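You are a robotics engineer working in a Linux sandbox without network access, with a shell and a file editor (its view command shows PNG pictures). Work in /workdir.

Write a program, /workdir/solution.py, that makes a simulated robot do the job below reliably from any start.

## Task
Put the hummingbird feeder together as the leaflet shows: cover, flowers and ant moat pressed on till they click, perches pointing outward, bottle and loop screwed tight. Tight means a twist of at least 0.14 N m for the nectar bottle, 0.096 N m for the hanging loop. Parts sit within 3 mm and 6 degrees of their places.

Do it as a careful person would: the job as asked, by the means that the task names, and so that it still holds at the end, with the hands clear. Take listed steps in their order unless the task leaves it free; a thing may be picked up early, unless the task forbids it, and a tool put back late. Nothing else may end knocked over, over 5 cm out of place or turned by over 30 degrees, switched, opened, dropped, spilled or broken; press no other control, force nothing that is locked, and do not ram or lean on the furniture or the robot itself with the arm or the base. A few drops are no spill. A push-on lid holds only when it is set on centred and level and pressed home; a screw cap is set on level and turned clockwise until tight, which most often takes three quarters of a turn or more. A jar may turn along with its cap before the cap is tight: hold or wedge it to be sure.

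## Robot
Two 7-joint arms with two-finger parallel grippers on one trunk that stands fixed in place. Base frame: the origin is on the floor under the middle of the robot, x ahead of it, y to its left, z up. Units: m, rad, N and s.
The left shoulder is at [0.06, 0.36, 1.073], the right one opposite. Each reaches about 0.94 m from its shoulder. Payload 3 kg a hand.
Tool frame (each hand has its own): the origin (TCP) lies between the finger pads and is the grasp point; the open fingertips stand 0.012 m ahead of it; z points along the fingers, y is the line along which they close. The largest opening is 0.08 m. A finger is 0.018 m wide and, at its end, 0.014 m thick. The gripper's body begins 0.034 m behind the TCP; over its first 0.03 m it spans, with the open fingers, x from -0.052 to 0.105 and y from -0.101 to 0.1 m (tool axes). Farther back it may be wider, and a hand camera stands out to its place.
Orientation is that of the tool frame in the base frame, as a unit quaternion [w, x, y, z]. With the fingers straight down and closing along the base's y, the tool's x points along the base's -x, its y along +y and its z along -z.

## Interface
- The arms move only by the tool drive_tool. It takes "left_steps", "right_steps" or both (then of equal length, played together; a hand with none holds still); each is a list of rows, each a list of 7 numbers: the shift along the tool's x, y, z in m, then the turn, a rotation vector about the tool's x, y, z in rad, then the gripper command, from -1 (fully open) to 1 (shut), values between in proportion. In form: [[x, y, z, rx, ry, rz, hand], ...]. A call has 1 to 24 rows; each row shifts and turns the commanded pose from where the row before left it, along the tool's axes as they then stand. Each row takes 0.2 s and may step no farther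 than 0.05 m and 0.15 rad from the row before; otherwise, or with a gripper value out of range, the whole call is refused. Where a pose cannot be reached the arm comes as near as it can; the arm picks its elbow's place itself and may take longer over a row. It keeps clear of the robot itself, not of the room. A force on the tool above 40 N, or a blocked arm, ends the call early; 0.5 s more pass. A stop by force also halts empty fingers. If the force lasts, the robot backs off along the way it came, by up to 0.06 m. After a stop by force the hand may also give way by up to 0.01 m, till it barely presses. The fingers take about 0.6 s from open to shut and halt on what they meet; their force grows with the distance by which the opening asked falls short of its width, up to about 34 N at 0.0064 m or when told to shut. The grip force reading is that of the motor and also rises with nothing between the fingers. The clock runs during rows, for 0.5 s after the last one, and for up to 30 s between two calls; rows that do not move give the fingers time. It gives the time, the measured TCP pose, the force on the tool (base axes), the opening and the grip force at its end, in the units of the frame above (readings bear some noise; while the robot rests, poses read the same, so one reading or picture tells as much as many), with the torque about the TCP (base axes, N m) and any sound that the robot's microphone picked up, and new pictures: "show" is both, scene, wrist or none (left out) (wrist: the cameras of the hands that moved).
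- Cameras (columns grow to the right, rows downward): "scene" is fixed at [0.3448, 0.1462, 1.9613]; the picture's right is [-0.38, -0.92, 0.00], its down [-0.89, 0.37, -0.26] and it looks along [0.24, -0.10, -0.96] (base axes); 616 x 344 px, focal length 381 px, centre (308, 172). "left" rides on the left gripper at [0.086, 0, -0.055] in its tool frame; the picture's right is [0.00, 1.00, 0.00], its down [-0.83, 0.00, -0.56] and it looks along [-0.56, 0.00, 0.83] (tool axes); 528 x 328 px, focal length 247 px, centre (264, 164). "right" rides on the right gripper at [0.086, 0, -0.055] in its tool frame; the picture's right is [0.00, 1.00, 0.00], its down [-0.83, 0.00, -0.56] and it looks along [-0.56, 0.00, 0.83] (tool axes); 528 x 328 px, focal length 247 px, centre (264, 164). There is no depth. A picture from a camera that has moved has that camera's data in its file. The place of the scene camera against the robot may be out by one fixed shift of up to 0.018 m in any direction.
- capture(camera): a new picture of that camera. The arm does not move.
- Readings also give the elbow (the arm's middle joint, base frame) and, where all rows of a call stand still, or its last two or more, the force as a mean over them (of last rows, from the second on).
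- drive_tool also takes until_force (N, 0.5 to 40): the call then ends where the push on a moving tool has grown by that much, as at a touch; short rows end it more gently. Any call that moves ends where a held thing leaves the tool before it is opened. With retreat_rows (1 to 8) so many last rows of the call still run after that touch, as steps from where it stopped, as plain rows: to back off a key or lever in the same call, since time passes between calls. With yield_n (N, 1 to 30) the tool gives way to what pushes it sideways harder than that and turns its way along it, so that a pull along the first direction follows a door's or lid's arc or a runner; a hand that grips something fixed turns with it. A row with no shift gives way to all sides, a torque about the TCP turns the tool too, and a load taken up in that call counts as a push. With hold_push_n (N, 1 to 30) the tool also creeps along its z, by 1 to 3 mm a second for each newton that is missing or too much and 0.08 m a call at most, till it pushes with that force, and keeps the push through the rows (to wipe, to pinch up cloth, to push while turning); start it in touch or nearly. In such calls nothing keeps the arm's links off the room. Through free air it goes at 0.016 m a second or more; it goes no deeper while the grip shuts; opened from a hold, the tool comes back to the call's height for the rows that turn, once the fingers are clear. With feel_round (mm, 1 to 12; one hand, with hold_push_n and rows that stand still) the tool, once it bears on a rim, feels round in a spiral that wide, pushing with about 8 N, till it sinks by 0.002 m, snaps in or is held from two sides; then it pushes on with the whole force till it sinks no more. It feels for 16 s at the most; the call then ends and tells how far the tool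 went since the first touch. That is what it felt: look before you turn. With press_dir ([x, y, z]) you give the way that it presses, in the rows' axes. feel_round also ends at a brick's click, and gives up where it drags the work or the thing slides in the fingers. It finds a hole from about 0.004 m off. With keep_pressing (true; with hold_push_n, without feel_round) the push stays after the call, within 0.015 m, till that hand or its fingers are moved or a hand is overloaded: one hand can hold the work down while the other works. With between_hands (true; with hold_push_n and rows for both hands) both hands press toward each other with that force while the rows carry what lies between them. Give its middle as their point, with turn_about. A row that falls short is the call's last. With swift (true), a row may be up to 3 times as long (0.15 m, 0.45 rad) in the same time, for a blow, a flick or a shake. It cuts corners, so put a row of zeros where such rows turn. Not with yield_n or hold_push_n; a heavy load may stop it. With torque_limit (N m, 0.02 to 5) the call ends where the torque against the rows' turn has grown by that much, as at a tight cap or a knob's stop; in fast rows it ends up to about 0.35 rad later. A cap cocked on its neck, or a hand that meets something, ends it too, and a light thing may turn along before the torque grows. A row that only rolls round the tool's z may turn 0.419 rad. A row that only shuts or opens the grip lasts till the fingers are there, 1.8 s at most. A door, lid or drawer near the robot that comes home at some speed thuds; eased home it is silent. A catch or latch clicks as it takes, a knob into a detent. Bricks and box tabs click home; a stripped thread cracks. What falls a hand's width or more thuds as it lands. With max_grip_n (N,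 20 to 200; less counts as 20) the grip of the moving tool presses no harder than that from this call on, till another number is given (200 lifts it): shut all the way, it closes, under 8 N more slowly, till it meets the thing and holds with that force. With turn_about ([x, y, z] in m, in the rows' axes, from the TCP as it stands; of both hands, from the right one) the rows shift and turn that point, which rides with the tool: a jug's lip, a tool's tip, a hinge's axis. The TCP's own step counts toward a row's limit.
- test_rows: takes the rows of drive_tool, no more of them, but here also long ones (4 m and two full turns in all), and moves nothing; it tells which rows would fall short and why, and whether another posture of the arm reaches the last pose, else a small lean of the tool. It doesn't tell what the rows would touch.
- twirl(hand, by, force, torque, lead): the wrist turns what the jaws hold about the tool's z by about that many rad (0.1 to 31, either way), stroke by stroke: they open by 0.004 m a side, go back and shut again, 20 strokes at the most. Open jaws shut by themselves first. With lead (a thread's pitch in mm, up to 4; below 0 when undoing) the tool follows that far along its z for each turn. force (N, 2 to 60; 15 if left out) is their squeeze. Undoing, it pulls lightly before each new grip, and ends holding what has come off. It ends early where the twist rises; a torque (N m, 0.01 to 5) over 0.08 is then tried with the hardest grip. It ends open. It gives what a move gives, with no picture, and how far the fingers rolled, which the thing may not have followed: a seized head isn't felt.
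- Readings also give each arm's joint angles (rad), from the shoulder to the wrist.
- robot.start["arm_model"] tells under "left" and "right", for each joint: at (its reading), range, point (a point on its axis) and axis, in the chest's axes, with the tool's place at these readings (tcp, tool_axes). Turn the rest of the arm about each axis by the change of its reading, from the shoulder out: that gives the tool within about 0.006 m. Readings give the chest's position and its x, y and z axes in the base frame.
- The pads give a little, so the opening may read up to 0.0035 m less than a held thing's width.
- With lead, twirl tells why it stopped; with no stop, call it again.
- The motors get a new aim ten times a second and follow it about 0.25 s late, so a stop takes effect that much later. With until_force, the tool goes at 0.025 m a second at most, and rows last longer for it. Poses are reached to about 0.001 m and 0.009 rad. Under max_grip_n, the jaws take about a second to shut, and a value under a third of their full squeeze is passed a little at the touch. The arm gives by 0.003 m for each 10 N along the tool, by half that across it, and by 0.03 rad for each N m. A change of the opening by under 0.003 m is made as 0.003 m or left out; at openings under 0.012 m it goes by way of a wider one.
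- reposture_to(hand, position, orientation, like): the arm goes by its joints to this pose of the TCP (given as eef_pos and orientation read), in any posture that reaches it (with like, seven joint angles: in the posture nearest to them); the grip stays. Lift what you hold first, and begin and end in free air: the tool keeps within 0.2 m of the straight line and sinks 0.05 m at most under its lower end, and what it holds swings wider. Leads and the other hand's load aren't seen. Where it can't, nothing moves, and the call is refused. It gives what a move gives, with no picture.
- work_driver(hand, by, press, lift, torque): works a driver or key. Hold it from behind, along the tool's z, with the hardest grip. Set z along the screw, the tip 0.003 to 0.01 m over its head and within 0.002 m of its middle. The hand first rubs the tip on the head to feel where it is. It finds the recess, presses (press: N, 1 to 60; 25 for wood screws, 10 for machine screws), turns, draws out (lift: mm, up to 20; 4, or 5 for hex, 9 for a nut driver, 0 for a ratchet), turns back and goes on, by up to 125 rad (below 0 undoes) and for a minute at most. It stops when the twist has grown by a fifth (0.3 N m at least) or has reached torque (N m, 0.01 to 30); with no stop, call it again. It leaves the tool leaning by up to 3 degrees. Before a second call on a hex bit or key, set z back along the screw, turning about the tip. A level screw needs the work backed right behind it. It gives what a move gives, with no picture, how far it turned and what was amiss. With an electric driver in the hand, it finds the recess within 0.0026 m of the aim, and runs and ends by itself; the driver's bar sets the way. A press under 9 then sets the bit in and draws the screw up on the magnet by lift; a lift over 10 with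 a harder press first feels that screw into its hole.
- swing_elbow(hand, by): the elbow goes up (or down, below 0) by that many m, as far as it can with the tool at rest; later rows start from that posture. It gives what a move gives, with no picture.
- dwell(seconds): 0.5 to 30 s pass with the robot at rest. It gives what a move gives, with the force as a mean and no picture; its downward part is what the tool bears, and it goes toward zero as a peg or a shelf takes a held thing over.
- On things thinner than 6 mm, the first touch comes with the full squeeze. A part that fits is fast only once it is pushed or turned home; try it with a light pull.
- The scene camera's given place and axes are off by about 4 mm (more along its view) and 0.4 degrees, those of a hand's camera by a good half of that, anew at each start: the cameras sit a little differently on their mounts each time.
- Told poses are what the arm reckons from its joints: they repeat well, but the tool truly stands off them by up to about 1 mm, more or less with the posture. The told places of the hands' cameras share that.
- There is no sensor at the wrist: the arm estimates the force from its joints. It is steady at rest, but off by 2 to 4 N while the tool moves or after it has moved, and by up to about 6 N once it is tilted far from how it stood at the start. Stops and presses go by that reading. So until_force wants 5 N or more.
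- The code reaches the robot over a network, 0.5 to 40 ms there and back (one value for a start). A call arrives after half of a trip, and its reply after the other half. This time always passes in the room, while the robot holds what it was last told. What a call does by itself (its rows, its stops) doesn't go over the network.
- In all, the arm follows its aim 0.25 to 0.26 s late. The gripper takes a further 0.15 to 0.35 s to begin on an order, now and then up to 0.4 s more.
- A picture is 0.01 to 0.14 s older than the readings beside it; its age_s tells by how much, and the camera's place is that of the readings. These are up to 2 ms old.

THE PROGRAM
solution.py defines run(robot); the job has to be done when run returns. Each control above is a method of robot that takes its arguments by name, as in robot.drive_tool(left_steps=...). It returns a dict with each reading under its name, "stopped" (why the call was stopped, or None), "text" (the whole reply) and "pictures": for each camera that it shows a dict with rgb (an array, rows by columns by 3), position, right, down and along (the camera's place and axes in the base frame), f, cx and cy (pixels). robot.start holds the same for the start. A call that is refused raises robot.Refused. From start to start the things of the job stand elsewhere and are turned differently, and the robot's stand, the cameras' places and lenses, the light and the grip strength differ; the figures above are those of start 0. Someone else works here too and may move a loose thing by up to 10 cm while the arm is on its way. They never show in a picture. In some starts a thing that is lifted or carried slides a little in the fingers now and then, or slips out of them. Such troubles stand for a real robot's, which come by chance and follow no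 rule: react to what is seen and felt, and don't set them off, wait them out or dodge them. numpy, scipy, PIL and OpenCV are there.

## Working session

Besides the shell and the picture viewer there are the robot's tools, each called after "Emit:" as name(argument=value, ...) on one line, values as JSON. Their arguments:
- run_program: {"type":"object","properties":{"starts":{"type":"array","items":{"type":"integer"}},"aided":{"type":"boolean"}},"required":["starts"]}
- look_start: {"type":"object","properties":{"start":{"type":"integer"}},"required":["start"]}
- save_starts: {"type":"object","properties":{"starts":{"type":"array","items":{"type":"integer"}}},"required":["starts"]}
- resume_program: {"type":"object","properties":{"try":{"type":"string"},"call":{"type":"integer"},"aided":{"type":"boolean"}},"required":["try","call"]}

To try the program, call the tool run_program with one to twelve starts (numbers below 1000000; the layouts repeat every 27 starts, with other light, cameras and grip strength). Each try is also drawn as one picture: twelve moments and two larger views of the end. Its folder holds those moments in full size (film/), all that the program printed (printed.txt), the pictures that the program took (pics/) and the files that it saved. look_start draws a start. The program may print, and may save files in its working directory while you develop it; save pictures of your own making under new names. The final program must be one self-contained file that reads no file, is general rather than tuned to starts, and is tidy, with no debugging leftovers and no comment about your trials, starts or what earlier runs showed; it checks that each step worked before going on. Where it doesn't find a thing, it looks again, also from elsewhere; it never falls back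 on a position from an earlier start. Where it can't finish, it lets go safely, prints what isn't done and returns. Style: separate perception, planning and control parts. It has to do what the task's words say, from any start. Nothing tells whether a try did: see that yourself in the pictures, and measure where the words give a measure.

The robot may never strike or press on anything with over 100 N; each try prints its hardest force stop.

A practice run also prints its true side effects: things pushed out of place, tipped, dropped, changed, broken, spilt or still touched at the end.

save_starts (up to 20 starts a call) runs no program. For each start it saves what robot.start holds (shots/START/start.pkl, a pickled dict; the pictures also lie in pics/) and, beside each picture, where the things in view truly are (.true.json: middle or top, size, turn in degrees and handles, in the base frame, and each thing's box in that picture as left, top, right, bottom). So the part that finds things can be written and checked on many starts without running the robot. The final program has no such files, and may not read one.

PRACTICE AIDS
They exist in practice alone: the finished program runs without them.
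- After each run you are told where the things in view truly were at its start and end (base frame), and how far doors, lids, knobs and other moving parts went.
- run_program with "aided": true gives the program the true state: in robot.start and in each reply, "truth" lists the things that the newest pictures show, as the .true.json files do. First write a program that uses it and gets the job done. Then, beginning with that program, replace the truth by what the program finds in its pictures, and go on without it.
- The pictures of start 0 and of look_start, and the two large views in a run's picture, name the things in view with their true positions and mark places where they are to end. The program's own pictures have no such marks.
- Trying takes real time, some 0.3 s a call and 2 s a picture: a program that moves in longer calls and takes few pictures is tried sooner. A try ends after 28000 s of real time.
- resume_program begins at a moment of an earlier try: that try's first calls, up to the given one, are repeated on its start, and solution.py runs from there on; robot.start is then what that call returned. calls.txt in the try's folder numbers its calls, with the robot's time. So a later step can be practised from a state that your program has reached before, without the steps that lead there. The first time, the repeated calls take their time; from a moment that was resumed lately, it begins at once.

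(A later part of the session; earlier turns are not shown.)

```bash
cd /workdir/dev; cat src/30_planning.py | sed -n 1,330p
```

```text
# ======================================================================================
# Planning
# ======================================================================================

def tool_pose(point, facing, pitch=0, roll=0):
    """The tool pointing down with its camera toward an azimuth; a pitch raises the camera's side."""
    return frame(point) @ turn(Z, facing) @ turn(X, roll) @ turn(Y, -pitch) @ turn(X, 180)


def backed(pose, distance):
    return pose @ frame(-distance * Z)


# ---------------------------------------------------------------- what an arm reaches

Posture = namedtuple("Posture", "stretch bend twist outward wrist elbow")


class Reach:
    """The geometry of an arm that holds its elbow up."""

    UPPER_ARM, FOREARM, WRIST_OFFSET, HAND = 0.3266, 0.3928, 0.088, 0.207
    FOREARM_DIP = math.radians(12.1)
    STRETCH = 0.712         # the most from the shoulder to the wrist
    CROSSING = 0.18         # how far a hand goes over to the other arm's side

    def __init__(self, start, side):
        model = start["arm_model"][side]
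        self.side, self.sign = side, 1 if side == "left" else -1
        self.shoulder = np.add(start["chest position"], model["point"][0])
        way = -np.sign(np.dot(model["axis"][6], model["tool_axes"][2]))
        self.rolls = np.sort(way * np.degrees(model["range"][6])) + (12, -12)
        self.shunned = []   # poses at which something went wrong

    def posture(self, tip, pointing):
        flange = tip - self.HAND * pointing
        forearm = unit((flange - self.shoulder) * (1, 1, 0))
        for _ in range(4):
            outward = unit(forearm - (forearm @ pointing) * pointing)
            wrist = flange - self.WRIST_OFFSET * outward
            span = wrist - self.shoulder
            stretch = math.hypot(*span)
            cosine = (self.FOREARM ** 2 + stretch ** 2 - self.UPPER_ARM ** 2) / (2 * self.FOREARM * stretch)
            pitch = math.asin(span[2] / stretch) - math.acos(min(cosine, 1))
            heading = polar(1, azimuth(span))
            forearm = heading * math.cos(pitch - self.FOREARM_DIP) + Z * math.sin(pitch - self.FOREARM_DIP)
        elbow = wrist - self.FOREARM * (heading * math.cos(pitch) + Z * math.sin(pitch))
        twist = angle_between(pointing - (pointing @ forearm) * forearm, forearm * forearm[2] - Z)
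        steady = angle_between(outward, forearm - (forearm @ pointing) * pointing) < 8
        return Posture(stretch, angle_between(forearm, pointing) * steady, twist, outward, wrist, elbow)

    def roll(self, pose, posture=None):
        """The wrist's roll, anticlockwise seen from behind the tool and 0 with the camera toward the arm."""
        outward = (posture or self.posture(pose[:3, 3], pose[:3, 2])).outward
        roll = math.degrees(math.atan2(-outward @ pose[:3, 1], -outward @ pose[:3, 0]))
        return self.rolls.mean() + wrapped(roll - self.rolls.mean())

    def strain(self, pose, posture=None):
        """A cost that grows toward the arm's limits and is infinite beyond them."""
        posture = posture or self.posture(pose[:3, 3], pose[:3, 2])
        roll = self.roll(pose, posture)
        spare_roll = min(roll - self.rolls[0], self.rolls[1] - roll)
        crossing = -self.sign * min(pose[1, 3], posture.wrist[1], key=lambda y: self.sign * y)
        if not (0.25 < posture.stretch < self.STRETCH and posture.bend > 12 and posture.twist < 125
                and spare_roll > 0 and crossing < self.CROSSING):
            return math.inf
        return (30 * max(posture.stretch - 0.685, 0) + 0.03 * max(20 - spare_roll, 0) + 0.03 * max(30 - posture.bend, 0)
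                + 0.02 * max(posture.twist - 85, 0) + 3 * max(crossing - 0.05, 0)
                + sum(2 for other in self.shunned if within(pose, other, 0.02, 8)))

    def drawn_in(self, pose, height, radius):
        """The pose at no less than a height, moved toward the shoulder till it is within a radius and within reach."""
        pose = raised(pose, max(height - pose[2, 3], 0))
        inward = unit((self.shoulder - pose[:3, 3]) * (1, 1, 0))
        pose = shifted(pose, inward * max(apart(pose[:3, 3], self.shoulder) - radius, 0))
        for _ in range(3):
            excess = self.posture(pose[:3, 3], pose[:3, 2]).stretch - self.STRETCH + 0.006
            pose = shifted(pose, inward * max(excess, 0))
        return pose

    def between(self, start, goal, fewest=1):
        """Poses from one to another, swinging about the shoulder and rolling within the wrist's range."""
        ends = []
        for pose in (start, goal):
            heading = azimuth(pose[:3, 3] - self.shoulder)
            ends.append([heading, apart(pose[:3, 3], self.shoulder), pose[2, 3], self.roll(pose),
                         *pose[:3, 2] @ turn(Z, heading)[:3, :3]])
        swing, _, _, roll = np.subtract(ends[1], ends[0])[:4]
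        sweep = math.hypot(max(abs(swing + roll), abs(roll)), angle_between(start[:3, 2], goal[:3, 2]))
        count = math.ceil(max(np.linalg.norm(goal[:3, 3] - start[:3, 3]) / 0.042, sweep / 7.8, fewest))
        path = []
        for heading, radius, height, roll, *pointing in np.linspace(*ends, count + 1)[1:-1]:
            tip = self.shoulder * (1, 1, 0) + polar(radius, heading) + height * Z
            pointing = unit(turn(Z, heading)[:3, :3] @ pointing)
            camera_side = turn(pointing, -roll)[:3, :3] @ -self.posture(tip, pointing).outward
            path.append(frame(tip, np.c_[camera_side, np.cross(pointing, camera_side), pointing]))
        return path + [goal]

    def station(self, ahead, inward, up):
        """A pose with the fingers down and the camera looking ahead, given from the shoulder."""
        return tool_pose(self.shoulder + (ahead, -self.sign * inward, up), 180)


# ---------------------------------------------------------------- what is in the way

def box_distances(points, boxes):
    """The distance of each point from each box."""
    outside = np.abs(points - boxes.mean(axis=2)[:, None]) - np.ptp(boxes, axis=2)[:, None] / 2
    return np.sqrt((np.maximum(outside, 0) ** 2).sum(axis=2))


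def box_bounds(pose, boxes):
    """The lowest and the highest coordinates of each box that rides with a pose."""
    middles, halves = moved(pose, boxes.mean(axis=2)), np.ptp(boxes, axis=2) / 2 @ np.abs(pose[:3, :3]).T
    return middles - halves, middles + halves


class Obstacles:
    """The top, the walls, the leaflet and some parts. Gaps are what is left beyond a safe margin."""

    RIGHT_ROOM, LEFT_ROOM = 0.15, 0.45      # beyond the ends of the top

    def __init__(self, top, parts):
        clouds = [top.leaflet_cloud, *(part.cloud for part in parts)]
        self.top, self.points = top, np.vstack(clouds)
        self.margins = np.where(np.arange(len(self.points)) < len(clouds[0]), 0.003, 0.001)
        self.holes = [(part.position, radius) for part in parts for kind, lid, radius in ((BASE, COVER, 0.07), (COVER, BOTTLE, 0.04))
                      if part.kind is kind and not any(other.kind is lid and apart(other.position, part.position) < 0.01
                                                       for other in parts)]
        self.tall = self.points[self.points[:, 2] > top.height + 0.06]

    def gaps(self, pose, posture, boxes):
        """The gaps of a hand made of boxes: to the things and walls, and to the top."""
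        margins = np.where(np.arange(len(boxes)) < 4, 0.0005, 0.003)
        local = (self.points - pose[:3, 3]) @ pose[:3, :3]
        near = ((local > boxes[..., 0].min(axis=0) - 0.03) & (local < boxes[..., 1].max(axis=0) + 0.03)).all(axis=1)
        gap = (box_distances(local[near], boxes) - self.margins[near] - margins[:, None]).min(initial=0.03)

        low, high = box_bounds(inverse(self.top.pose) @ pose, boxes)
        low, high = (low - margins[:, None]).min(axis=0), (high + margins[:, None]).max(axis=0)
        gap = min(gap, self.top.size[0] + Top.WALL_GAP - 0.002 - high[0], low[1] + self.RIGHT_ROOM,
                  self.top.size[1] + self.LEFT_ROOM - high[1])

        axle = 0.07 * np.cross(pose[:3, 2], posture.outward)
        for a, b, radius in ((posture.wrist - axle, posture.wrist + axle, 0.065), (posture.wrist, posture.elbow, 0.08)):
            along = np.clip((self.tall - a) @ (b - a) / ((b - a) @ (b - a)), 0, 1)
            gap = min(gap, np.linalg.norm(self.tall - a - along[:, None] * (b - a), axis=1).min() - radius)
        return gap, low[2]

    def cost(self, reach, poses, opening):
        """The cost of the worst of some poses of a hand; infinite if one is out of reach or touches something."""
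        postures, strain, tightness = [], 0, 0
        for pose in poses:
            postures.append(reach.posture(pose[:3, 3], pose[:3, 2]))
            strain = max(strain, reach.strain(pose, postures[-1]))
            if strain == math.inf:
                return strain
        boxes = gripper_boxes(opening)
        for pose, posture in zip(poses, postures):
            gap, floor_gap = self.gaps(pose, posture, boxes)
            if min(gap, floor_gap) < 0:
                return math.inf
            tightness = max(tightness, 200 * (0.007 - gap))
        return strain + tightness

    def detours(self, start, goal):
        """The corners of ways that bend round the hole next to the goal, the shorter first."""
        ways = []
        for centre, radius in (hole for hole in self.holes if apart(hole[0], goal[:3, 3]) < hole[1] + 0.04):
            first, last = (azimuth(end[:3, 3] - centre) for end in (start, goal))
            aside = math.degrees(math.acos(min((radius + 0.02) / max(apart(centre, start[:3, 3]), 1e-6), 1)))
            for way in (1, -1):
                angles = last - way * np.arange((way * (last - first)) % 360 - aside, 10, -25)
                ways.append([frame(centre * (X + Y) + polar(radius + 0.02, angle) + goal[2, 3] * Z, goal[:3, :3])
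                             for angle in angles])
        return sorted(ways, key=len)

    def route(self, reach, start, goal, boxes, laden=False):
        """A way between two poses, as low as will do; for a laden hand over the top and not over open holes."""
        def gaps(pose):
            return self.gaps(pose, reach.posture(pose[:3, 3], pose[:3, 2]), boxes)

        def passable(pose, room):
            """Whether there is this much room at a pose; beside and over the ends, what they have will do."""
            distances = [np.linalg.norm(pose[:3, 3] - end[:3, 3]) for end in (start, goal)]
            needed = min(room, *(end_gap + 5 * room * min(distance, 4 * apart(pose[:3, 3], end[:3, 3]))
                                 for end, end_gap, distance in zip((start, goal), end_gaps, distances)))
            return (min(distances) < 0.04 or reach.strain(pose) < math.inf) and min(gaps(pose)) > needed - 0.002

        def slowed(path):
            """The path in shorter steps where it passes close to something."""
            return [pose for a, b in itertools.pairwise([start, *path]) for pose in (
                reach.between(a, b, 3) if min(gaps(a)[0], gaps(b)[0]) < 0.025 and not np.allclose(a, b) else [b])]

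        def safety(point):
            """0 off the top, 1 over a hole, 2 elsewhere."""
            return (self.top.inset(point) > least_inset) * (2 - any(
                apart(point, centre) < radius < min(apart(end[:3, 3], centre) for end in (start, goal))
                for centre, radius in self.holes))

        end_gaps = min(gaps(start)), min(gaps(goal))
        least_inset = min(0.035, *(self.top.inset(end[:3, 3]) - 0.005 for end in (start, goal)))
        level = max(start[2, 3], goal[2, 3])
        ways = [[]] + [[reach.drawn_in(end, level + rise, radius) for end in (start, goal)] for radius, rise in sorted(
            itertools.product((1, 0.75, 0.67, 0.6, 0.5), (0, 0.03, 0.07, 0.12, 0.18, 0.25)), key=lambda way: way[1] - 0.25 * way[0])]
        ways += self.detours(start, goal) * laden
        for room, care in [(0.02, 2), (0.01, 2), (0.02, 1), (0.01, 1)] * laden + [(0.02, 0), (0.01, 0), (0.002, 0)]:
            for corners in ways:
                path = []
                for a, b in itertools.pairwise([start, *corners, goal]):
                    if not np.allclose(a, b, atol=1e-4):
                        path += reach.between(a, b) + [b]       # a pose that comes twice keeps the corner from being cut
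                if all(safety(pose[:3, 3]) >= care for pose in path) and all(passable(pose, room) for pose in path):
                    path = slowed(path)
                    if all(passable(pose, room) for pose in path):
                        return path[:-1]
        raise Trouble("there is no clear way for the arm")


# ---------------------------------------------------------------- grasps

# The tool's pose is in the part's frame. Only grasps that fit are used to put a part into the feeder.
Grasp = namedtuple("Grasp", "pose opening width cost fits")

# Where a part is gripped as it lies: the point between the pads, the azimuths of the camera, the width there,
# and the least height of the fingertips. A low point is held by the pads' lower corner, so far off their middle.
Hold = namedtuple("Hold", "point facings width tip_height rolls fitting_pitches cost corner",
                  defaults=[(0,), (), 0, 0])
PITCHES, SLIGHT_PITCHES = (0, 10, -10, 20, -20, 30, -27, 38, -33, 46, 54), (0, 10, -10, 20, -20)
ROUND_ROLLS = (0, 15, -15, 28, -28, 38, -38)
HOLDS = {
    BASE: [Hold(polar(0.0608, angle) + 0.0245 * Z, (angle - 90, angle + 90), 0.0025, 0.0155, (0,), PITCHES)
           for angle in range(0, 360, 15) if 25 < angle % 90 < 65],
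    PERCH: [Hold((0.001, 0, 0.012), (0,), 0.0138, 0.0025, (0, 14, -14), SLIGHT_PITCHES),
            Hold((0.001, 0, 0.012), (180,), 0.0138, 0.0025, (0, 14, -14), SLIGHT_PITCHES, cost=0.3),
            Hold((0, 0, 0.013), (90, 270), 0.0138, 0.0062, (0, 12, -12), cost=1, corner=0.004),
            Hold((0, 0, 0.012), (16, 32, 148, 164, 196, 212, 328, 344), 0.018, 0.0062, cost=2.5, corner=0.004),
            Hold((0, 0, 0.013), (58, 74, 106, 122, 238, 254, 286, 302), 0.018, 0.0062, cost=3, corner=0.004)],
    COVER: [Hold(0.021 * Z, range(45, 360, 90), 0.0489, 0.014, (0,), SLIGHT_PITCHES)],
    FLOWER: [Hold(0.0132 * Z, range(18, 360, 36), 0.0258, 0.0035, (0,), SLIGHT_PITCHES)],
    BOTTLE: [Hold((0.024, 0, 0.0277), (0,), 0.0546, 0.003, ROUND_ROLLS, (-27, -20, -10)),
             Hold((0.024, 0, 0.0277), (180,), 0.0546, 0.003, ROUND_ROLLS, cost=0.5),
             Hold((0, 0, 0.0277), (0, 180), 0.0546, 0.003, ROUND_ROLLS),
             Hold((-0.019, 0, 0.0277), (0, 180), 0.0546, 0.003, ROUND_ROLLS, cost=0.4),
             Hold((-0.048, 0, 0.0277), (0, 180), 0.042, 0.003, ROUND_ROLLS, cost=1)],
    MOAT: [Hold(0.02 * Z, range(0, 360, 20), 0.0513, 0.006, (0,), SLIGHT_PITCHES)],
    LOOP: [Hold((-0.0124, 0, 0.0117), (0,), 0.0196, 0.0018, (0,), (-20,)),
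           Hold((-0.0130, 0, 0.0125), (180,), 0.0196, 0.0018),
           Hold((0.0062, 0, 0.0064), (0, 180), 0.0276, 0.0014, cost=1, corner=0.005),
           Hold((-0.0125, 0, 0.013), (14, 28, 152, 166, 194, 208, 332, 346), 0.025, 0.007, cost=2, corner=0.005)]}

# Where a part can be pinched however it lies: the point between the pads, the line across them and the width.
PINCHES = {
    BASE: [(polar(0.0608, angle) + 0.02 * Z, polar(1, angle), 0.0025) for angle in range(45, 360, 90)],
    PERCH: [(0.009 * Z, Y, 0.0138), (0.012 * Z, X, 0.0138), (0.0084 * Z, Z, 0.0166),
            (0.0265 * X + 0.0025 * Z, Y, 0.036), (0.0155 * X + 0.0025 * Z, Y, 0.0045)],
    COVER: [(0.021 * Z, polar(1, angle), 0.0489) for angle in range(0, 180, 15)],
    FLOWER: [(0.007 * Z, Z, 0.0141)] + [(height * Z, polar(1, angle), width) for angle in range(18, 180, 36)
                                        for height, width in ((0.0132, 0.0258), (0.005, 0.0176))],
    BOTTLE: [(height * Z, polar(1, angle), 0.0556) for angle in range(0, 180, 20) for height in (0.045, 0.08)],
    MOAT: [(0.018 * Z, polar(1, angle), 0.0513) for angle in range(0, 180, 20)],
    LOOP: [(0.005 * Z, polar(1, angle), 0.0196) for angle in range(0, 180, 30)] + [
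        (RING_HEIGHT * Z, X, 0.028), ((RING_HEIGHT + 0.008) * Z, Y, 0.0052), (0.0197 * Z, Z, 0.0393)]}


def deepest(pose, opening, tip_height, cloud, width=None):
    """A tool's pose drawn back till it clears the ground and a part on it; None if that leaves nothing to hold.

    With a width, the fingers must also be free to close on that width.
    """
    boxes = gripper_boxes(opening)
    lows = box_bounds(pose, boxes)[0][:, 2]
    least = max(max(tip_height - lows[:2].min(), 0.0045 - lows[2:].min()) / -pose[2, 2], -0.002)
    for back in np.arange(least, 0.0105, 0.002):
        local = moved(inverse(backed(pose, back)), cloud)
        if box_distances(local, boxes[4:7]).min() >= 0.002 and (width is None or min(
                box_distances(local, fingers[:4]).min() for fingers in (boxes, gripper_boxes(width + 0.003))) > 0):
            return backed(pose, back)
    return None


@cache
def grasps(kind):
    """The grasps of a part that lies as it should, the cheapest first."""
    found, cloud = [], moved(kind.rest, kind.cloud)
    for hold in HOLDS[kind]:
        for facing, pitch, roll in itertools.product(hold.facings, PITCHES, hold.rolls):
            opening = hold.width + (0.011 if roll else 0.015)
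            pose = tool_pose(hold.point, facing, pitch, roll) @ frame(hold.corner * np.sign(pitch) * X)
            if (pose := deepest(pose, opening, hold.tip_height, cloud)) is not None:
                fits = pitch in hold.fitting_pitches and abs(roll) <= 15 * (kind is BOTTLE)
                cost = hold.cost + 0.03 * abs(pitch + 20 * (fits and kind in (BOTTLE, LOOP))) + 0.05 * abs(roll)
                found.append(Grasp(inverse(kind.rest) @ pose, opening, hold.width, cost, fits))
    return sorted(found, key=lambda grasp: grasp.cost)


def pinches(part):
    """The grasps of a part that lies any way up, or where the usual ones do not get at it; the cheapest first."""
    grounded = Part(part.kind, raised(part.pose, -moved(part.pose, part.kind.points)[:, 2].min()))
    found, cloud = [], grounded.cloud
    for (point, line, width), way, pitch, offset, back in itertools.product(
            PINCHES[part.kind], (1, -1), PITCHES, (0, 0.005, -0.005), (0, 0.006)):
        across, opening = way * part.pose[:3, :3] @ line, width + 0.011
        roll = angle_between(across, Z) - 90
        pose = tool_pose(moved(grounded.pose, point), azimuth(across) + 90, pitch, roll) @ frame((offset, 0, -back))
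        if abs(roll) < 40 and (pose := deepest(pose, opening, 0.0012, cloud, width)) is not None:
            shift = moved(inverse(pose) @ grounded.pose, point)     # of the point from the middle of the pads
            if shift[2] < 0.0105:
                cost = 0.015 * abs(pitch) + 0.04 * abs(roll) + 100 * np.linalg.norm(shift) + (width < 0.006)
                found.append(Grasp(inverse(grounded.pose) @ pose, opening, width, cost, False))
    return sorted(found, key=lambda grasp: grasp.cost)


def crests(part):
    """The middles of some high, level places of a part."""
    found, cloud, middle = [], part.cloud, part.middle
    for point in sorted(cloud, key=lambda point: apart(point, middle) - 2 * point[2]):
        level = cloud[np.abs(cloud[:, 2] - point[2]) < 0.002]
        for _ in range(3):
            plateau = level[np.linalg.norm((level - point)[:, :2], axis=1) < 0.0101]
            point = np.append(plateau[:, :2].mean(axis=0), plateau[:, 2].max())
        if len(found) < 4 and all(apart(point, crest) > 0.005 for crest in found):
            found.append(point)
    return found


def touches(part):
    """The ways to set a fingertip down on a part, or into the loop's ring, as grasps of no width; the cheapest first."""
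    found, cloud, hooked = [], part.cloud, part.kind is LOOP and not part.askew
    points = [moved(part.pose, RING_HEIGHT * Z) - 0.0015 * Z] if hooked else crests(part)
```

```bash
cd /workdir/dev; cat src/30_planning.py | sed -n 330,660p; cat tail.py
```

```text
    points = [moved(part.pose, RING_HEIGHT * Z) - 0.0015 * Z] if hooked else crests(part)
    tips = [(FULL_OPENING, side * 0.047, 0) for side in (1, -1)]        # opening, place across the tool, roll
    tips += [(SHUT, 0.014 * np.sign(roll), roll) for roll in (0, 15, -15, 30, -30) if not hooked]
    facings = range(0, 360, 4 if hooked else 15)
    for point, (opening, across, roll), facing, pitch in itertools.product(points, tips, facings, PITCHES):
        pose = tool_pose(point, facing, pitch, roll) @ frame((0.009 * np.sign(pitch), -across, -0.012))
        if box_distances(moved(inverse(raised(pose, 0.002)), cloud), gripper_boxes(opening)).min() > 0:
            cost = 0.02 * abs(abs(pitch) - 30 * hooked) + 0.04 * abs(roll) + 80 * apart(point, part.middle) + 10 * opening
            found.append(Grasp(inverse(part.pose) @ pose, opening, 0, cost, False))
    return sorted(found, key=lambda grasp: grasp.cost)


@cache
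def nudges(side):
    """The ways to hold a fingertip against one end of a fitted perch's bar, as grasps of no width; the cheapest first."""
    found, end = [], BAR_END * (1, side, 1)
    shifts = np.arange(0.03, 0, -0.0002)[:, None] * side * Y
    rest = PERCH.cloud[side * PERCH.cloud[:, 1] < 0.012]
    for opening, facing, pitch, roll in itertools.product(
            (SHUT, 0.04, FULL_OPENING), range(0, 360, 15), PITCHES, (0, 12, -12, 25, -25)):
        pose, boxes = tool_pose((0, 0, 0), facing, pitch, roll), gripper_boxes(opening)
        for pads in [boxes[:2]] if opening == SHUT else [boxes[:1], boxes[1:2]]:
            points = moved(pose, np.vstack([box(*np.linspace(*pad.T, 10).T) for pad in pads]))
            level = points[:, 2].min() + 0.0052        # of the bar, with the fingertip just clear of the top
            tool = shifted(pose, end - points[np.abs(points[:, 2] - level) < 0.0015].mean(axis=0) * (X + Y) - level * Z)
            gaps = box_distances(moved(inverse(tool), end - shifts), pads).min(axis=0)
            k = (gaps < BAR_RADIUS).argmax()
            squareness, tool = (gaps[k - 1] - gaps[k]) / 0.0002, shifted(tool, shifts[k])
            if squareness > 0.7 and box_distances(moved(inverse(tool), rest), boxes).min() > 0.003:
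                found.append(Grasp(tool, opening, 0, 4 * (1 - squareness) + 0.02 * abs(pitch) + 0.03 * abs(roll), False))
    return sorted(found, key=lambda grasp: grasp.cost)


# The grip from above for screwing: the height of the TCP over the part's origin, the opening and the width.
TopGrip = namedtuple("TopGrip", "height opening width")
TOP_GRIPS = {BOTTLE: TopGrip(0.090, 0.075, 0.0546), LOOP: TopGrip(RING_HEIGHT + 0.003, 0.045, 0.006)}


# ---------------------------------------------------------------- what to move where

Move = namedtuple("Move", "cost part reach grasp goal seated")


class Planner:
    STANDOFF = 0.075        # back along the tool, where a part is looked at before it is picked
    HOVER = 0.055           # over a place, where it is looked at before a part is put there
    NUDGE_GAP = 0.004       # between a fingertip and the bar of a perch before it is pushed
    SITE_RADIUS = 0.112     # that the feeder needs, with its perches
    SITE_REACH = 0.745      # from a shoulder, within which the arm can do every step

    def __init__(self, scene, reaches):
        self.scene, self.reaches = scene, reaches

    def obstacles(self, *leaving_out):
        return Obstacles(self.scene.top, self.scene.others(*leaving_out))

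    def serving(self, site):
        return [reach for reach in self.reaches if apart(site, reach.shoulder) < self.SITE_REACH
                and reach.sign * site[1] > TAB_RADIUS + 0.01 - Reach.CROSSING]

    def crowding(self, site, margin):
        return [part for part in self.scene.loose if part.kind is not BASE and np.linalg.norm(
            (part.cloud[::5] - site)[:, :2], axis=1).min() < self.SITE_RADIUS + margin]

    def choose_site(self):
        """The place for the feeder that asks for the fewest parts to be moved aside or passed between the arms."""
        top = self.scene.top

        def cost(site):
            reaches, crowding = self.serving(site), self.crowding(site, 0.01)
            passed = [part for part in self.scene.loose if part not in crowding and not any(
                apart(part.middle, reach.shoulder) < 0.85 and reach.sign * part.middle[1] > -Reach.CROSSING
                for reach in reaches)]
            return (len(crowding) + len(passed) + 20 * max(0.135 - top.leaflet_gap(site), 0)
                    + 20 * max(0.11 - top.inset(site), 0)
                    + sum(15 * max(apart(site, reach.shoulder) - 0.69, 0) for reach in reaches) / len(reaches))

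        sites = top.grid(0.01)
        sites = sites[(top.inset(sites) > 0.086) & (top.leaflet_gap(sites) > self.SITE_RADIUS)]
        tried = []
        for site in sorted((site for site in sites if self.serving(site)), key=cost):
            if len(tried) < 12 and all(apart(site, other) > 0.035 for other in tried):
                tried.append(site)
                if self.works_out(site):
                    return site
        if not tried:
            raise Trouble("there is no room for the feeder within reach")
        return tried[0]

    def works_out(self, site):
        """Plays the whole job through in thought."""
        scene = Scene(self.scene.top)
        scene.site, scene.loose = site, [Part(part.kind, part.pose) for part in self.scene.loose]
        planner, spare_moves = Planner(scene, self.reaches), 14
        try:
            for kind in KINDS:
                while scene.lying(kind) and spare_moves:
                    move = planner.next_move(kind)
                    if move.seated:
                        move.part.pose = move.goal
                        scene.count_in(move.part)
                    else:
                        move.part.past.append(move.part.pose)
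                        move.part.pose = move.part.kind.laid(move.goal, scene.top.height)
                        spare_moves -= 1
        except Trouble:
            return False
        return not scene.loose

    def pick_cost(self, obstacles, reach, pose, grasp):
        tool = pose @ grasp.pose
        poses = [tool, raised(tool, 0.02), *(backed(tool, distance) for distance in (0.015, 0.04, self.STANDOFF))]
        return obstacles.cost(reach, poses, grasp.opening)

    def place_cost(self, obstacles, reach, pose, grasp):
        tool = pose @ grasp.pose
        poses = [tool, raised(tool, self.HOVER), raised(tool, 0.02), backed(tool, 0.02), backed(tool, 0.05)]
        return obstacles.cost(reach, poses, grasp.opening)

    def picks(self, part, obstacles, choice, most):
        """The cheapest ways for each arm to pick a part: cost, arm, grasp."""
        picks = []
        for reach in self.reaches:
            costs = ((grasp.cost + self.pick_cost(obstacles, reach, part.pose, grasp), reach, grasp) for grasp in choice)
            picks += itertools.islice((pick for pick in costs if pick[0] < math.inf), most)
        return sorted(picks, key=lambda pick: pick[0])

    def best_move(self, part, obstacles, picks, goals, seated):
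        best = Move(math.inf, part, None, None, None, seated)
        for cost, reach, grasp in picks:
            for goal in goals if cost + 0.15 < best.cost else ():
                total = cost + self.place_cost(obstacles, reach, goal, grasp)
                if total < best.cost:
                    best = Move(total, part, reach, grasp, goal, seated)
        return best

    def seating(self, part):
        """The best way to take a part straight to a seat."""
        obstacles = self.obstacles(part)
        picks = self.picks(part, obstacles, [grasp for grasp in grasps(part.kind) if grasp.fits], 14)
        return self.best_move(part, obstacles, picks, self.scene.free_seats(part.kind), True)

    def free_spots(self, part, spare=0):
        """Places where a part can lie with some room to spare, the roomiest and handiest first."""
        scene, top, radius = self.scene, self.scene.top, part.kind.radius + spare
        spots = top.grid(0.015)
        rooms = [top.inset(spots) + 0.2 * radius, top.leaflet_gap(spots) - 0.012,
                 np.linalg.norm(spots - scene.site, axis=1) - self.SITE_RADIUS - 0.005]
        rooms += [KDTree(other.cloud[:, :2]).query(spots[:, :2])[0]
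                  for other in scene.loose if other is not part]
        room = np.min(rooms, axis=0) - radius
        far = np.min([np.linalg.norm((spots - reach.shoulder)[:, :2], axis=1)
                      for reach in self.serving(scene.site) or self.reaches], axis=0)
        costs = 40 * np.maximum(0.04 - room, 0) + 8 * np.maximum(far - 0.7, 0) + np.linalg.norm(spots - part.middle, axis=1)
        return [spots[k] for k in np.argsort(costs) if room[k] > 0.01]

    def takers(self, part):
        """The arms and easy grasps that can bring a part to a free seat."""
        obstacles, goals = self.obstacles(part), self.scene.free_seats(part.kind)
        easy = [grasp for grasp in grasps(part.kind) if grasp.fits and grasp.cost < 0.7]
        return list(itertools.islice(((reach, grasp) for grasp in easy for reach in self.reaches if any(
            self.place_cost(obstacles, reach, goal, grasp) < math.inf for goal in goals)), 24))

    def relocation(self, part, keep_out=()):
        """The best way to lay a part anew, outside some circles, where it is easy to take to its seat."""
        obstacles, kind = self.obstacles(part), part.kind
        future = Planner(self.scene.foreseen(kind), self.reaches)
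        picks = self.picks(part, obstacles, grasps(kind), 6)
        takers, future_obstacles = future.takers(part) if picks else [], future.obstacles(part)
        best, tried = Move(math.inf, part, None, None, None, False), 0
        for spot in self.free_spots(part) if takers else ():
            if any(apart(spot, centre) < kind.radius + radius for centre, radius in keep_out) or not any(
                    apart(spot, reach.shoulder) < 0.84 and reach.sign * spot[1] > -Reach.CROSSING for _, reach, _ in picks):
                continue
            for angle in range(0, 360, 30):
                goal = frame(spot) @ turn(Z, angle) @ kind.rest
                move = self.best_move(part, obstacles, picks, [goal], False)
                if move.cost + 0.1 < best.cost and not part.has_lain(goal):
                    later = next((cost for reach, grasp in takers
                                  if (cost := self.pick_cost(future_obstacles, reach, goal, grasp)) < 1.5), math.inf)
                    best = min(best, move._replace(cost=move.cost + later), key=lambda move: move.cost)
            tried += 1
            if best.cost < picks[0][0] + 0.3 * tried or tried > 60:
                break
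        return best

    def righting(self, part):
        """The best way to pinch a part and let it go so that it topples to lie as it should, or nearer to that."""
        obstacles, kind, options = self.obstacles(part), part.kind, []
        releases = [tool_pose((0, 0, 0), 0, pitch, roll) for pitch in (*PITCHES, 62) for roll in (0, 12, -12)]
        for grasp in pinches(part):
            poses = np.array(releases) @ inverse(grasp.pose)
            pose = poses[(kind.lean(poses[:, 2, :3]) + [0.2 * angle_between(tool[:3, 2], -Z) for tool in releases]).argmin()]
            lowest = moved(pose, kind.points)[:, 2].min()
            drop = max(lowest - box_bounds(pose @ grasp.pose, gripper_boxes(grasp.opening))[0][:, 2].min() + 0.004, 0)
            options.append((grasp.cost + 0.03 * kind.lean(pose[2, :3]) + 100 * drop, grasp, raised(pose, drop - lowest)))
        outcomes = kind.lean(kind.toppled(np.array([pose[2, :3] for *_, pose in options]).reshape(-1, 3)))
        best, spots = Move(math.inf, part, None, None, None, False), self.free_spots(part, 0.015)
        for k in np.argsort([cost for cost, *_ in options] + 0.05 * outcomes):
            cost, grasp, pose = options[k]
            if cost + 0.05 * outcomes[k] + 0.7 > best.cost:
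                break
            for pick_cost, reach, _ in self.picks(part, obstacles, [grasp._replace(cost=cost + 0.05 * outcomes[k])], 1):
                near = [spot for spot in spots if apart(spot, reach.shoulder) < 0.78 and reach.sign * spot[1] > -0.12]
                goals = [frame(spot - moved(pose, kind.middle) * (X + Y)) @ turned(pose, angle, moved(pose, kind.middle))
                         for spot in near[:24:4] for angle in range(0, 360, 45)]
                best = min(best, self.best_move(part, obstacles, [(pick_cost, reach, grasp)], goals, False),
                           key=lambda move: move.cost)
        return best

    def dragging(self, part):
        """The best way to slide a part under the fingertips to where there is more room about it."""
        obstacles, top = self.obstacles(part), self.scene.top
        standing = KDTree(obstacles.points[obstacles.points[:, 2] > part.cloud[:, 2].min() + 0.004, :2])
        shifts = np.array([[polar(length, angle) for length in np.arange(0, 0.065, 0.01)] for angle in range(0, 360, 15)])
        places = part.middle + shifts
        far = np.min([np.linalg.norm((places - reach.shoulder)[..., :2], axis=2) for reach in self.reaches], axis=0)
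        room = np.minimum(np.minimum(standing.query(places[..., :2])[0], top.inset(places) + 0.02) - part.kind.radius, 0.05)
        gain = room - 0.5 * np.maximum(far - 0.76, 0)
        gain = (gain - gain[0, 0]) * np.logical_and.accumulate(room > room[0, 0] - 0.002, axis=1)
        picks = self.picks(part, obstacles, touches(part), 6) if gain.max() > 0.008 else []
        moves = [self.best_move(part, obstacles, picks, [shifted(part.pose, shifts.reshape(-1, 3)[k])], False)
                 for k in np.argsort(-gain, axis=None)[:12] if gain.flat[k] > 0.008]
        return next((move for move in moves if move.cost < math.inf), Move(math.inf, part, None, None, None, False))

    def shut_in(self, part):
        """Whether a part will be hard to get at once the feeder has grown."""
        obstacles = Obstacles(self.scene.top, self.scene.foreseen(part.kind).feeder)
        return not any(grasp.cost + self.pick_cost(obstacles, reach, part.pose, grasp) < 3
                       for grasp in grasps(part.kind) for reach in self.reaches)

    def laying(self, part):
        return self.righting(part) if part.askew else self.relocation(part)

    def can_pick(self, part):
        return bool(self.picks(part, self.obstacles(part), pinches(part) if part.askew else grasps(part.kind), 1))

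    def clearing(self, part):
        """Moves of the other parts that keep a part from being picked, or from being laid anywhere."""
        others = sorted((other for other in self.scene.loose if other is not part and not other.askew),
                        key=lambda other: apart(other.middle, part.middle))
        for group in [*([other] for other in others), [other for other in others if other.kind.radius < 0.04]]:
            move = Planner(self.scene.without(group), self.reaches).laying(part)
            if move.cost < math.inf:
                circles = [(moved(move.goal, part.kind.middle), part.kind.radius + 0.03), (part.middle, 0.12)]
                needed = circles[:1] if self.can_pick(part) else circles
                yield from (self.relocation(other, circles) for other in group if len(group) == 1 or any(
                    apart(other.middle, centre) < other.kind.radius + radius for centre, radius in needed))

    def freeing(self, parts):
        """Moves that get one of some parts to lie where it is easy to take, from the most direct on."""
        yield from map(self.laying, parts)
        for part in parts:
            yield from self.clearing(part)
            if not self.can_pick(part):
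                yield self.dragging(part)
                yield self.righting(part)

    def moves(self, kind):
        """Moves toward seating a part of this kind, the most fitting first; some may be impossible."""
        scene = self.scene
        hindering = sorted((part for part in scene.loose if part.askew), key=lambda part: -part.middle[2]) or self.crowding(
            scene.site, -0.003 if scene.feeder else 0.004)
        if not hindering:
            if kind in (BASE, BOTTLE):
                yield from self.freeing([part for part in scene.loose if part.kind is not kind and self.shut_in(part)])
            yield min(map(self.seating, scene.lying(kind)), key=lambda move: move.cost)
        yield from self.freeing(hindering or scene.lying(kind))

    def next_move(self, kind):
        for move in self.moves(kind):
            if move.cost < math.inf:
                return move
        raise Trouble(f"no arm can get the {kind.name} to its place")

    def allows(self, move):
        """Whether a planned move is still possible."""
        obstacles = self.obstacles(move.part)
        return (self.pick_cost(obstacles, move.reach, move.part.pose, move.grasp)
                + self.place_cost(obstacles, move.reach, move.goal, move.grasp)) < math.inf

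    def leaves_room(self, part, reach, tool, opening):
        """Whether the hand that holds a part touches nothing at a pose."""
        posture = reach.posture(tool[:3, 3], tool[:3, 2])
        return min(self.obstacles(part).gaps(tool, posture, gripper_boxes(opening))) > -0.003

    def viewpoints(self, reach, part):
        """Poses from which the camera sees a part from several sides, slants and distances."""
        obstacles, poses = self.obstacles(), []
        toward_arm = azimuth(reach.shoulder - part.position)
        for roll, pitch, distance in ((-80, 0, 0.17), (-80, -30, 0.2), (0, 0, 0.26), (0, 25, 0.17), (80, 25, 0.22),
                                      (80, -30, 0.17), (165, 0, 0.17), (165, -25, 0.22)):
            choice = (tool_pose(part.middle, toward_arm - reach.sign * roll + aside, pitch + lean)
                      @ frame(-CAMERA - (distance + further) * CAMERA_AIM) for aside, further, lean in itertools.product(
                          (0, 25, -25), (0, 0.05, 0.1), (0, 12, -12, 24)))
            poses += itertools.islice((pose for pose in choice if obstacles.cost(
                reach, [pose, raised(pose, -0.015)], FULL_OPENING) < 1), 1)
        return poses

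    def outlook(self, perch, preferred):
        """The arm and the pose from which a fitted perch is seen best."""
        ideal = moved(perch.pose, np.array([0.04, 0, 0.16]))
        choices = [(reach, pose) for reach in self.reaches for pose in self.viewpoints(reach, perch)]
        if not choices:
            raise Trouble("no camera gets a view of a perch")
        return min(choices, key=lambda choice: np.linalg.norm(moved(choice[1], CAMERA) - ideal)
                   + 0.05 * (choice[0] is not preferred))

    def nudging(self, perch, way):
        """The best way to bring a fingertip beside a fitted perch's bar, and push it round one way till it is straight."""
        beside, obstacles = Part(PERCH, perch.pose @ frame(-way * self.NUDGE_GAP * Y)), self.obstacles(perch)
        return self.best_move(beside, obstacles, self.picks(beside, obstacles, nudges(-way), 6),
                              [turned(perch.pose, -self.scene.skew(perch))], False)

    def screwing(self, part, preferred):
        """The arm, the tool's first pose and the angle of a stroke that turns a standing part, by half a turn if it can."""
        obstacles, grip, best = self.obstacles(part), TOP_GRIPS[part.kind], (math.inf, None, None)
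        facings = azimuth(part.pose[:3, 0]) + np.arange(0, 360, 180 if part.kind is LOOP else 20)
        for stroke in (180, 120, 60, 30):
            for reach, facing in itertools.product(self.reaches, facings):
                tool = tool_pose(part.position + grip.height * Z, facing)
                poses = [turned(tool, -angle) for angle in range(0, stroke + 1, 15)]
                cost = obstacles.cost(reach, poses + [raised(tool, 0.035)], grip.opening) + (reach is not preferred)
                if cost < best[0] and reach.roll(poses[-1]) < reach.roll(tool):
                    best = cost, reach, tool
            if best[0] < math.inf:
                return *best[1:], stroke
        raise Trouble(f"no arm can turn the {part.kind.name}")



# ---- development logging
import pickle, time, base64, traceback
LOG = dict(calls=0, job=None, truth=[], n=0, t0=time.time())
RESUME = None
def P(*a):
    line = ' '.join(map(str, ('[%d]' % LOG['calls'], *a)))
    with open('log.txt', 'a') as f: f.write(line + '\n')
    if a[0].startswith(('DONE', 'GAVE', 'not clear')): print(line)
class Spy:
    def __init__(s, robot): s.r = robot; s.start = robot.start; s.Refused = robot.Refused
    def __getattr__(s, name):
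        def call(**k):
            r = getattr(s.r, name)(**k); LOG['calls'] += 1
            if name == 'capture':
                LOG['truth'] = r.get('truth', []); LOG['n'] += 1
            else:
                if name != 'drive_tool': P('   call', name, k.get('hand'), np.round(r[k['hand'] + '_joint angles'], 1))
                extra = [l[:170] for l in r['text'].split('\n') if not l.startswith(('clock', 'left_', 'right_', 'chest', 'left joints', 'right joints')) and 'changed by as much' not in l and not l.startswith('stops so far')]
                if extra and name == 'drive_tool': P('   text', extra)
                for h in ('left', 'right'):
                    if h + '_steps' in k and LOG['job']:
                        arm = LOG['job'].arms[h]; w, *xyz = r[h + '_orientation']; R = Rotation.from_quat([*xyz, w]).as_matrix()
                        e = arm.reach.posture(np.array(r[h + '_eef_pos']), R[:, 2]).elbow - r[h + '_elbow']
                        if np.linalg.norm(e) > 0.12: P('   elbow off', h, e.round(2))
            return r
        return call
def truth_error(part):
    T = [t for t in LOG['truth'] if part.kind.name in t['name']]
    if not T: return ''
    c = moved(part.pose, (part.kind.points.min(0) + part.kind.points.max(0)) / 2)
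    t = min(T, key=lambda t: np.linalg.norm(c - t['centre']))
    ref = part.pose[:3, 0] if part.pose[2, 2] > 0.8 else part.footing[:3, 0]
    yaw = t['yaw'] + {FLOWER: -90, BOTTLE: 180, LOOP: -90 if part.pose[2, 2] < 0.8 else 0}.get(part.kind, 0)
    return 'err %s yaw %.1f tilt %.0f/%d' % (((c - t['centre']) * 1e3).round(1), wrapped(azimuth(ref) - yaw, 90 if part.kind is COVER else part.kind.symmetry or 1), angle_between(part.pose[:3, 2], Z), t['tilt'])
_fit = fit_outlines
def fit_outlines(views, parts, others, pivot, *a, **k):
    f = _fit(views, parts, others, pivot, *a, **k); LOG.setdefault('fits', []).append('%.2f/%d' % (f.support, f.points)); return f
def fits(): return ' '.join(LOG.pop('fits', [])[-3:])
def dump(tag, *objects):
    out = []
    for o in objects:
        if isinstance(o, View): o = ('view', LOG['n'], o.focal, o.centre, o.camera, o.fingers, o.white, cv2.imencode('.png', o.rgb)[1])
        elif isinstance(o, Part): o = ('part', kn(o.kind), o.pose)
        elif isinstance(o, Scene): o = ('scene', (o.top.pose, *o.top.size, o.top.leaflet), [(kn(p.kind), p.pose, p.doubtful, p.askew) for p in o.loose], [(p.kind.name, p.pose) for p in o.feeder], o.site)
        out.append(o)
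    pickle.dump((out, LOG['truth']), open('d%04d_%s.pkl' % (LOG['calls'], tag), 'wb'))
def wrap(cls, name, before=None, after=None):
    f = getattr(cls, name); static = isinstance(cls.__dict__[name], staticmethod)
    def g(*a, **k):
        if before: before(*a, **k)
        try: r = f(*a, **k)
        except Trouble as e: P('  !', name, e, fits()); raise
        if after: after(r, *a, **k)
        return r
    setattr(cls, name, staticmethod(g) if static else g)
def kn(k): return k.name
def state(job):
    s = job.scene
    return dict(top=(s.top.pose, *s.top.size, s.top.leaflet), loose=[(kn(p.kind), p.pose, p.doubtful, p.askew) for p in s.loose], feeder=[(p.kind.name, p.pose) for p in s.feeder], site=s.site,
                arms={h: (a.opening, a.calibrated, a.mount, a.offset) for h, a in job.arms.items()}, active=job.active and job.active.side,
                screwed=job.screwed, tight=[p.kind.name for p in job.tight], calls=LOG['calls'])
wrap(Job, 'advance', lambda job: job.scene and pickle.dump(state(job), open('s%04d.pkl' % LOG['calls'], 'wb')))
wrap(Job, 'carry_out', lambda job, m: P('MOVE', m.reach.side, kn(m.part.kind), 'seat' if m.seated else 'lay', 'cost %.1f' % m.cost, m.part.middle[:2].round(3), '->', m.goal[:2, 3].round(3), 'pitch %.0f' % angle_between((m.part.pose @ m.grasp.pose)[:3, 2], -Z), 't%.0f' % (time.time() - LOG['t0'])))
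wrap(Job, 'calibrate', None, lambda r, job, arm: P(' calib', arm.side, arm.calibrated, (arm.mount[:3, 3] * 1e3).round(1), (rotation_vector(arm.mount[:3, :3]) * 1e3).round(1), 'top %.4f' % (job.scene.top.height - arm.offset[2]), fits()))
wrap(Scene, 'take_stock', lambda s, views: dump('stock', s, *views), lambda r, s, views: P(' stock', 'top %.3f' % s.top.height, ' '.join('%s%s' % (p.kind.name[:3], p.middle[:2].round(2)) for p in s.loose), fits()[:0]))
wrap(Scene, 'measure', lambda s, v, p: dump('measure', s, v, p), lambda r, s, v, p: P(' measure', kn(p.kind), truth_error(p), fits()))
wrap(Scene, 'measure_feeder', lambda s, v, g, held=(): dump('feeder', s, v, g, *held), lambda r, s, v, g, held=(): P(' feeder', g.kind.name, 'turn %.1f' % r, g.position.round(4), truth_error(g), fits()))
wrap(Scene, 'confirm', None, lambda r, s, v, p: P(' confirm', truth_error(p), 'rel %.1f' % wrapped(azimuth(p.pose[:3, 0]) - azimuth(s.feeder[0].pose[:3, 0]), 90), fits()))
wrap(Scene, 'inspect', lambda s, views, p: dump('inspect', s, p, *views), lambda r, s, views, p: P(' inspect', p.kind.name, len(views), 'askew', p.askew, 'fitted', p in s.feeder, p.middle.round(3), 'lean %.0f' % p.kind.lean(p.pose[2, :3]), truth_error(p), fits()))
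wrap(Scene, 'find_strays', None, lambda r, s, views: P(' strays', ' '.join('%s%s' % (p.kind.name[:3], p.middle.round(3)) for p in s.loose if p.doubtful)))
wrap(Job, 'trim', lambda job, p: P('TRIM', p.position.round(3), 'skew %.1f' % job.scene.skew(p)), lambda r, job, p: P(' trimmed', 'skew %.1f' % job.scene.skew(p)))
wrap(Job, 'nudge', None, lambda r, job, p, way, a: P('  nudge', r, '%.1f' % a, job.active and job.active.side, job.active and job.active.opening))
wrap(Job, 'recover', lambda job, t: P('SETBACK', t, *([] if isinstance(t, Trouble) else traceback.format_exception(t))))
_undone = Job.undone
Job.undone = lambda job: [] if LOG.get('stop') and len(job.scene.feeder) >= LOG['stop'] else _undone(job)
wrap(Arm, 'slide', lambda arm, s, pressing: P('  slide from', arm.pose[:3, 3].round(4), pressing), lambda r, arm, s, pressing: P('  slid to', arm.pose[:3, 3].round(4), arm.reading[arm.side + '_wrist_force']))
def _held0(job, view):
    arm, part, grasp, _ = job.load; LOG['g'] = grasp.pose; part.pose = arm.pose @ inverse(grasp.pose); dump('held', job.scene, view, part, arm.pose)
def _held1(r, job, view):
    c = inverse(job.load.grasp.pose) @ LOG['g']
    P(' held', (c[:3, 3] * 1e3).round(1), np.degrees(rotation_vector(c[:3, :3])).round(1), 'w', job.load.arm.width, truth_error(job.load.part), fits())
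wrap(Job, 'check_load', _held0, _held1)
wrap(Arm, 'grip', None, lambda r, arm, w: r or P('  grip wanted', w, 'got', arm.width))
wrap(Arm, 'press', None, lambda r, arm, h, f: P('  press', f, '%.1f' % (r * 1e3), arm.clicked))
wrap(Arm, 'search', None, lambda r, arm: P('  search', 'z %.4f' % arm.pose[2, 3], arm.clicked))
wrap(Arm, 'screw', None, lambda r, arm, a, p: P('  screw', a, 'z %.4f' % arm.pose[2, 3], 'F', arm.bearing))
def run(robot):
    job = LOG['job'] = Job(Spy(robot))
    if RESUME:
        d = pickle.loads(base64.b64decode(RESUME)); K = {k.name + '#' * i: k for k in KINDS for i in range(6)}; s = job.scene = Scene(Top(*d['top'])); LOG['calls'] = d['calls']
        s.loose, s.feeder, s.site = [Part(K[x[0]], x[1]) for x in d['loose']], [Part(K[n], p) for n, p in d['feeder']], d['site']
        for p, x in zip(s.loose, d['loose']): p.doubtful, p.askew = x[2:] or (False, False)
        job.planner = Planner(s, [a.reach for a in job.arms.values()]); job.active = job.arms.get(d['active'])
        for h, a in job.arms.items(): a.opening, a.calibrated, a.mount, a.offset = d['arms'][h]
        LOG['stop'] = d.get('stop'); LOG['drop'] = d.get('drop'); job.screwed = d['screwed']; job.tight = [p for p in s.feeder if p.kind.name in d['tight']]
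    try:
        job.assemble(); P('DONE setbacks', job.setbacks.total(), 't%.0f' % (time.time() - LOG['t0']))
    except SETBACKS as trouble:
        P('GAVE UP', trouble)
        try: job.let_go()
        except Trouble as e: P('not clear', e)
```

```bash
cd /workdir/dev; cat r1.py; cat st.py | head -60; ls /workdir/runs/044_start78/s0[45]*.pkl; ls /workdir/runs/044_start78/film
```

```text
import sys,glob
from st import *
run,n=sys.argv[1],int(sys.argv[2])
s,pl=state(run,n)
out,truth=pickle.load(open(f'/workdir/runs/{run}/d{n:04d}_feeder.pkl','rb'))
v=[o for o in out if o[0]=='view'][0]
cam=v[4]
# tool from camera
fing=v[5]
Rc=np.c_[[0,1,0],[-0.827,0,-0.562],[-0.562,0,0.827]]
tool=cam@inverse(frame(CAMERA,Rc))
reach=pl.reaches[1]
print('start',tool[:3,3].round(3),'z',tool[:3,2].round(2),'x',tool[:3,0].round(2),'roll',reach.roll(tool), reach.rolls)
pos=np.array(eval(sys.argv[3]))
perch=min(s.fitted(PERCH),key=lambda p:apart(p.position,pos))
r,goal=pl.outlook(perch,reach)
print(r.side,'goal',goal[:3,3].round(3),'z',goal[:3,2].round(2),'x',goal[:3,0].round(2),'roll',r.roll(goal))
ob=pl.obstacles(); boxes=gripper_boxes(FULL_OPENING)
path=ob.route(r,tool,goal,boxes)
print('feeder',s.feeder[0].position)
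for p in [tool]+path:
    po=r.posture(p[:3,3],p[:3,2])
    print(p[:3,3].round(3),'z',p[:3,2].round(2),'x',p[:3,0].round(2),'roll %.0f'%r.roll(p),'gaps',np.round(ob.gaps(p,po,boxes),3),'strain %.1f'%r.strain(p),'bend %.0f twist %.0f str %.3f'%(po.bend,po.twist,po.stretch))
from ld import *
def state(run,n):
    d=pickle.load(open(f'/workdir/runs/{run}/s{n:04d}.pkl','rb')); s=Scene(Top(*d['top']))
    s.loose,s.feeder,s.site=[mk(x) for x in d['loose']],[mk(x) for x in d['feeder']],d['site']
    num=int(run.split('start')[1]); st=pickle.load(open(f'/workdir/shots/{num%27}/start.pkl','rb'))
    return s,Planner(s,[Reach(st,h) for h in ('left','right')])
def draw(s,extra=(),name='a.png',scale=1300):
    top=s.top; W,H=int((top.size[1]+0.2)*scale),int((top.size[0]+0.2)*scale); im=np.full((H,W,3),255,np.uint8)
    px=lambda p:np.c_[(top.size[1]+0.1-top.local(p)[:,1])*scale,(top.size[0]+0.1-top.local(p)[:,0])*scale].astype(np.int32)
    cv2.polylines(im,[px(moved(top.pose,np.array([[0,0,0],[top.size[0],0,0],[*top.size,0],[0,top.size[1],0]])))],True,(0,0,0))
    cv2.polylines(im,[px(top.leaflet)],True,(120,120,120))
    col={'red':(220,0,0),'black':(0,0,0),'yellow':(220,180,0),'green':(0,150,0),'clear':(100,160,255),'metal':(90,90,90)}
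    for p in s.feeder+s.loose+list(extra):
        for so in p.solids(): cv2.polylines(im,[cv2.convexHull(px(so.points))],True,col[so.colour])
    if s.site is not None: cv2.circle(im,tuple(px(s.site[None])[0].tolist()),int(0.112*scale),(200,200,200))
    cv2.imwrite('/workdir/dev/'+name,im[...,::-1]); return im
/workdir/runs/044_start78/s0460.pkl
/workdir/runs/044_start78/s0463.pkl
/workdir/runs/044_start78/s0487.pkl
/workdir/runs/044_start78/s0489.pkl
/workdir/runs/044_start78/s0540.pkl
/workdir/runs/044_start78/s0549.pkl
/workdir/runs/044_start78/s0560.pkl
/workdir/runs/044_start78/s0569.pkl
/workdir/runs/044_start78/s0579.pkl
/workdir/runs/044_start78/s0588.pkl
/workdir/runs/044_start78/s0599.pkl
00_0s.png
01_72s.png
02_158s.png
03_255s.png
04_393s.png
05_745s.png
06_928s.png
07_1298s.png
08_1631s.png
09_2046s.png
10_2831s.png
11_3016s.png
```

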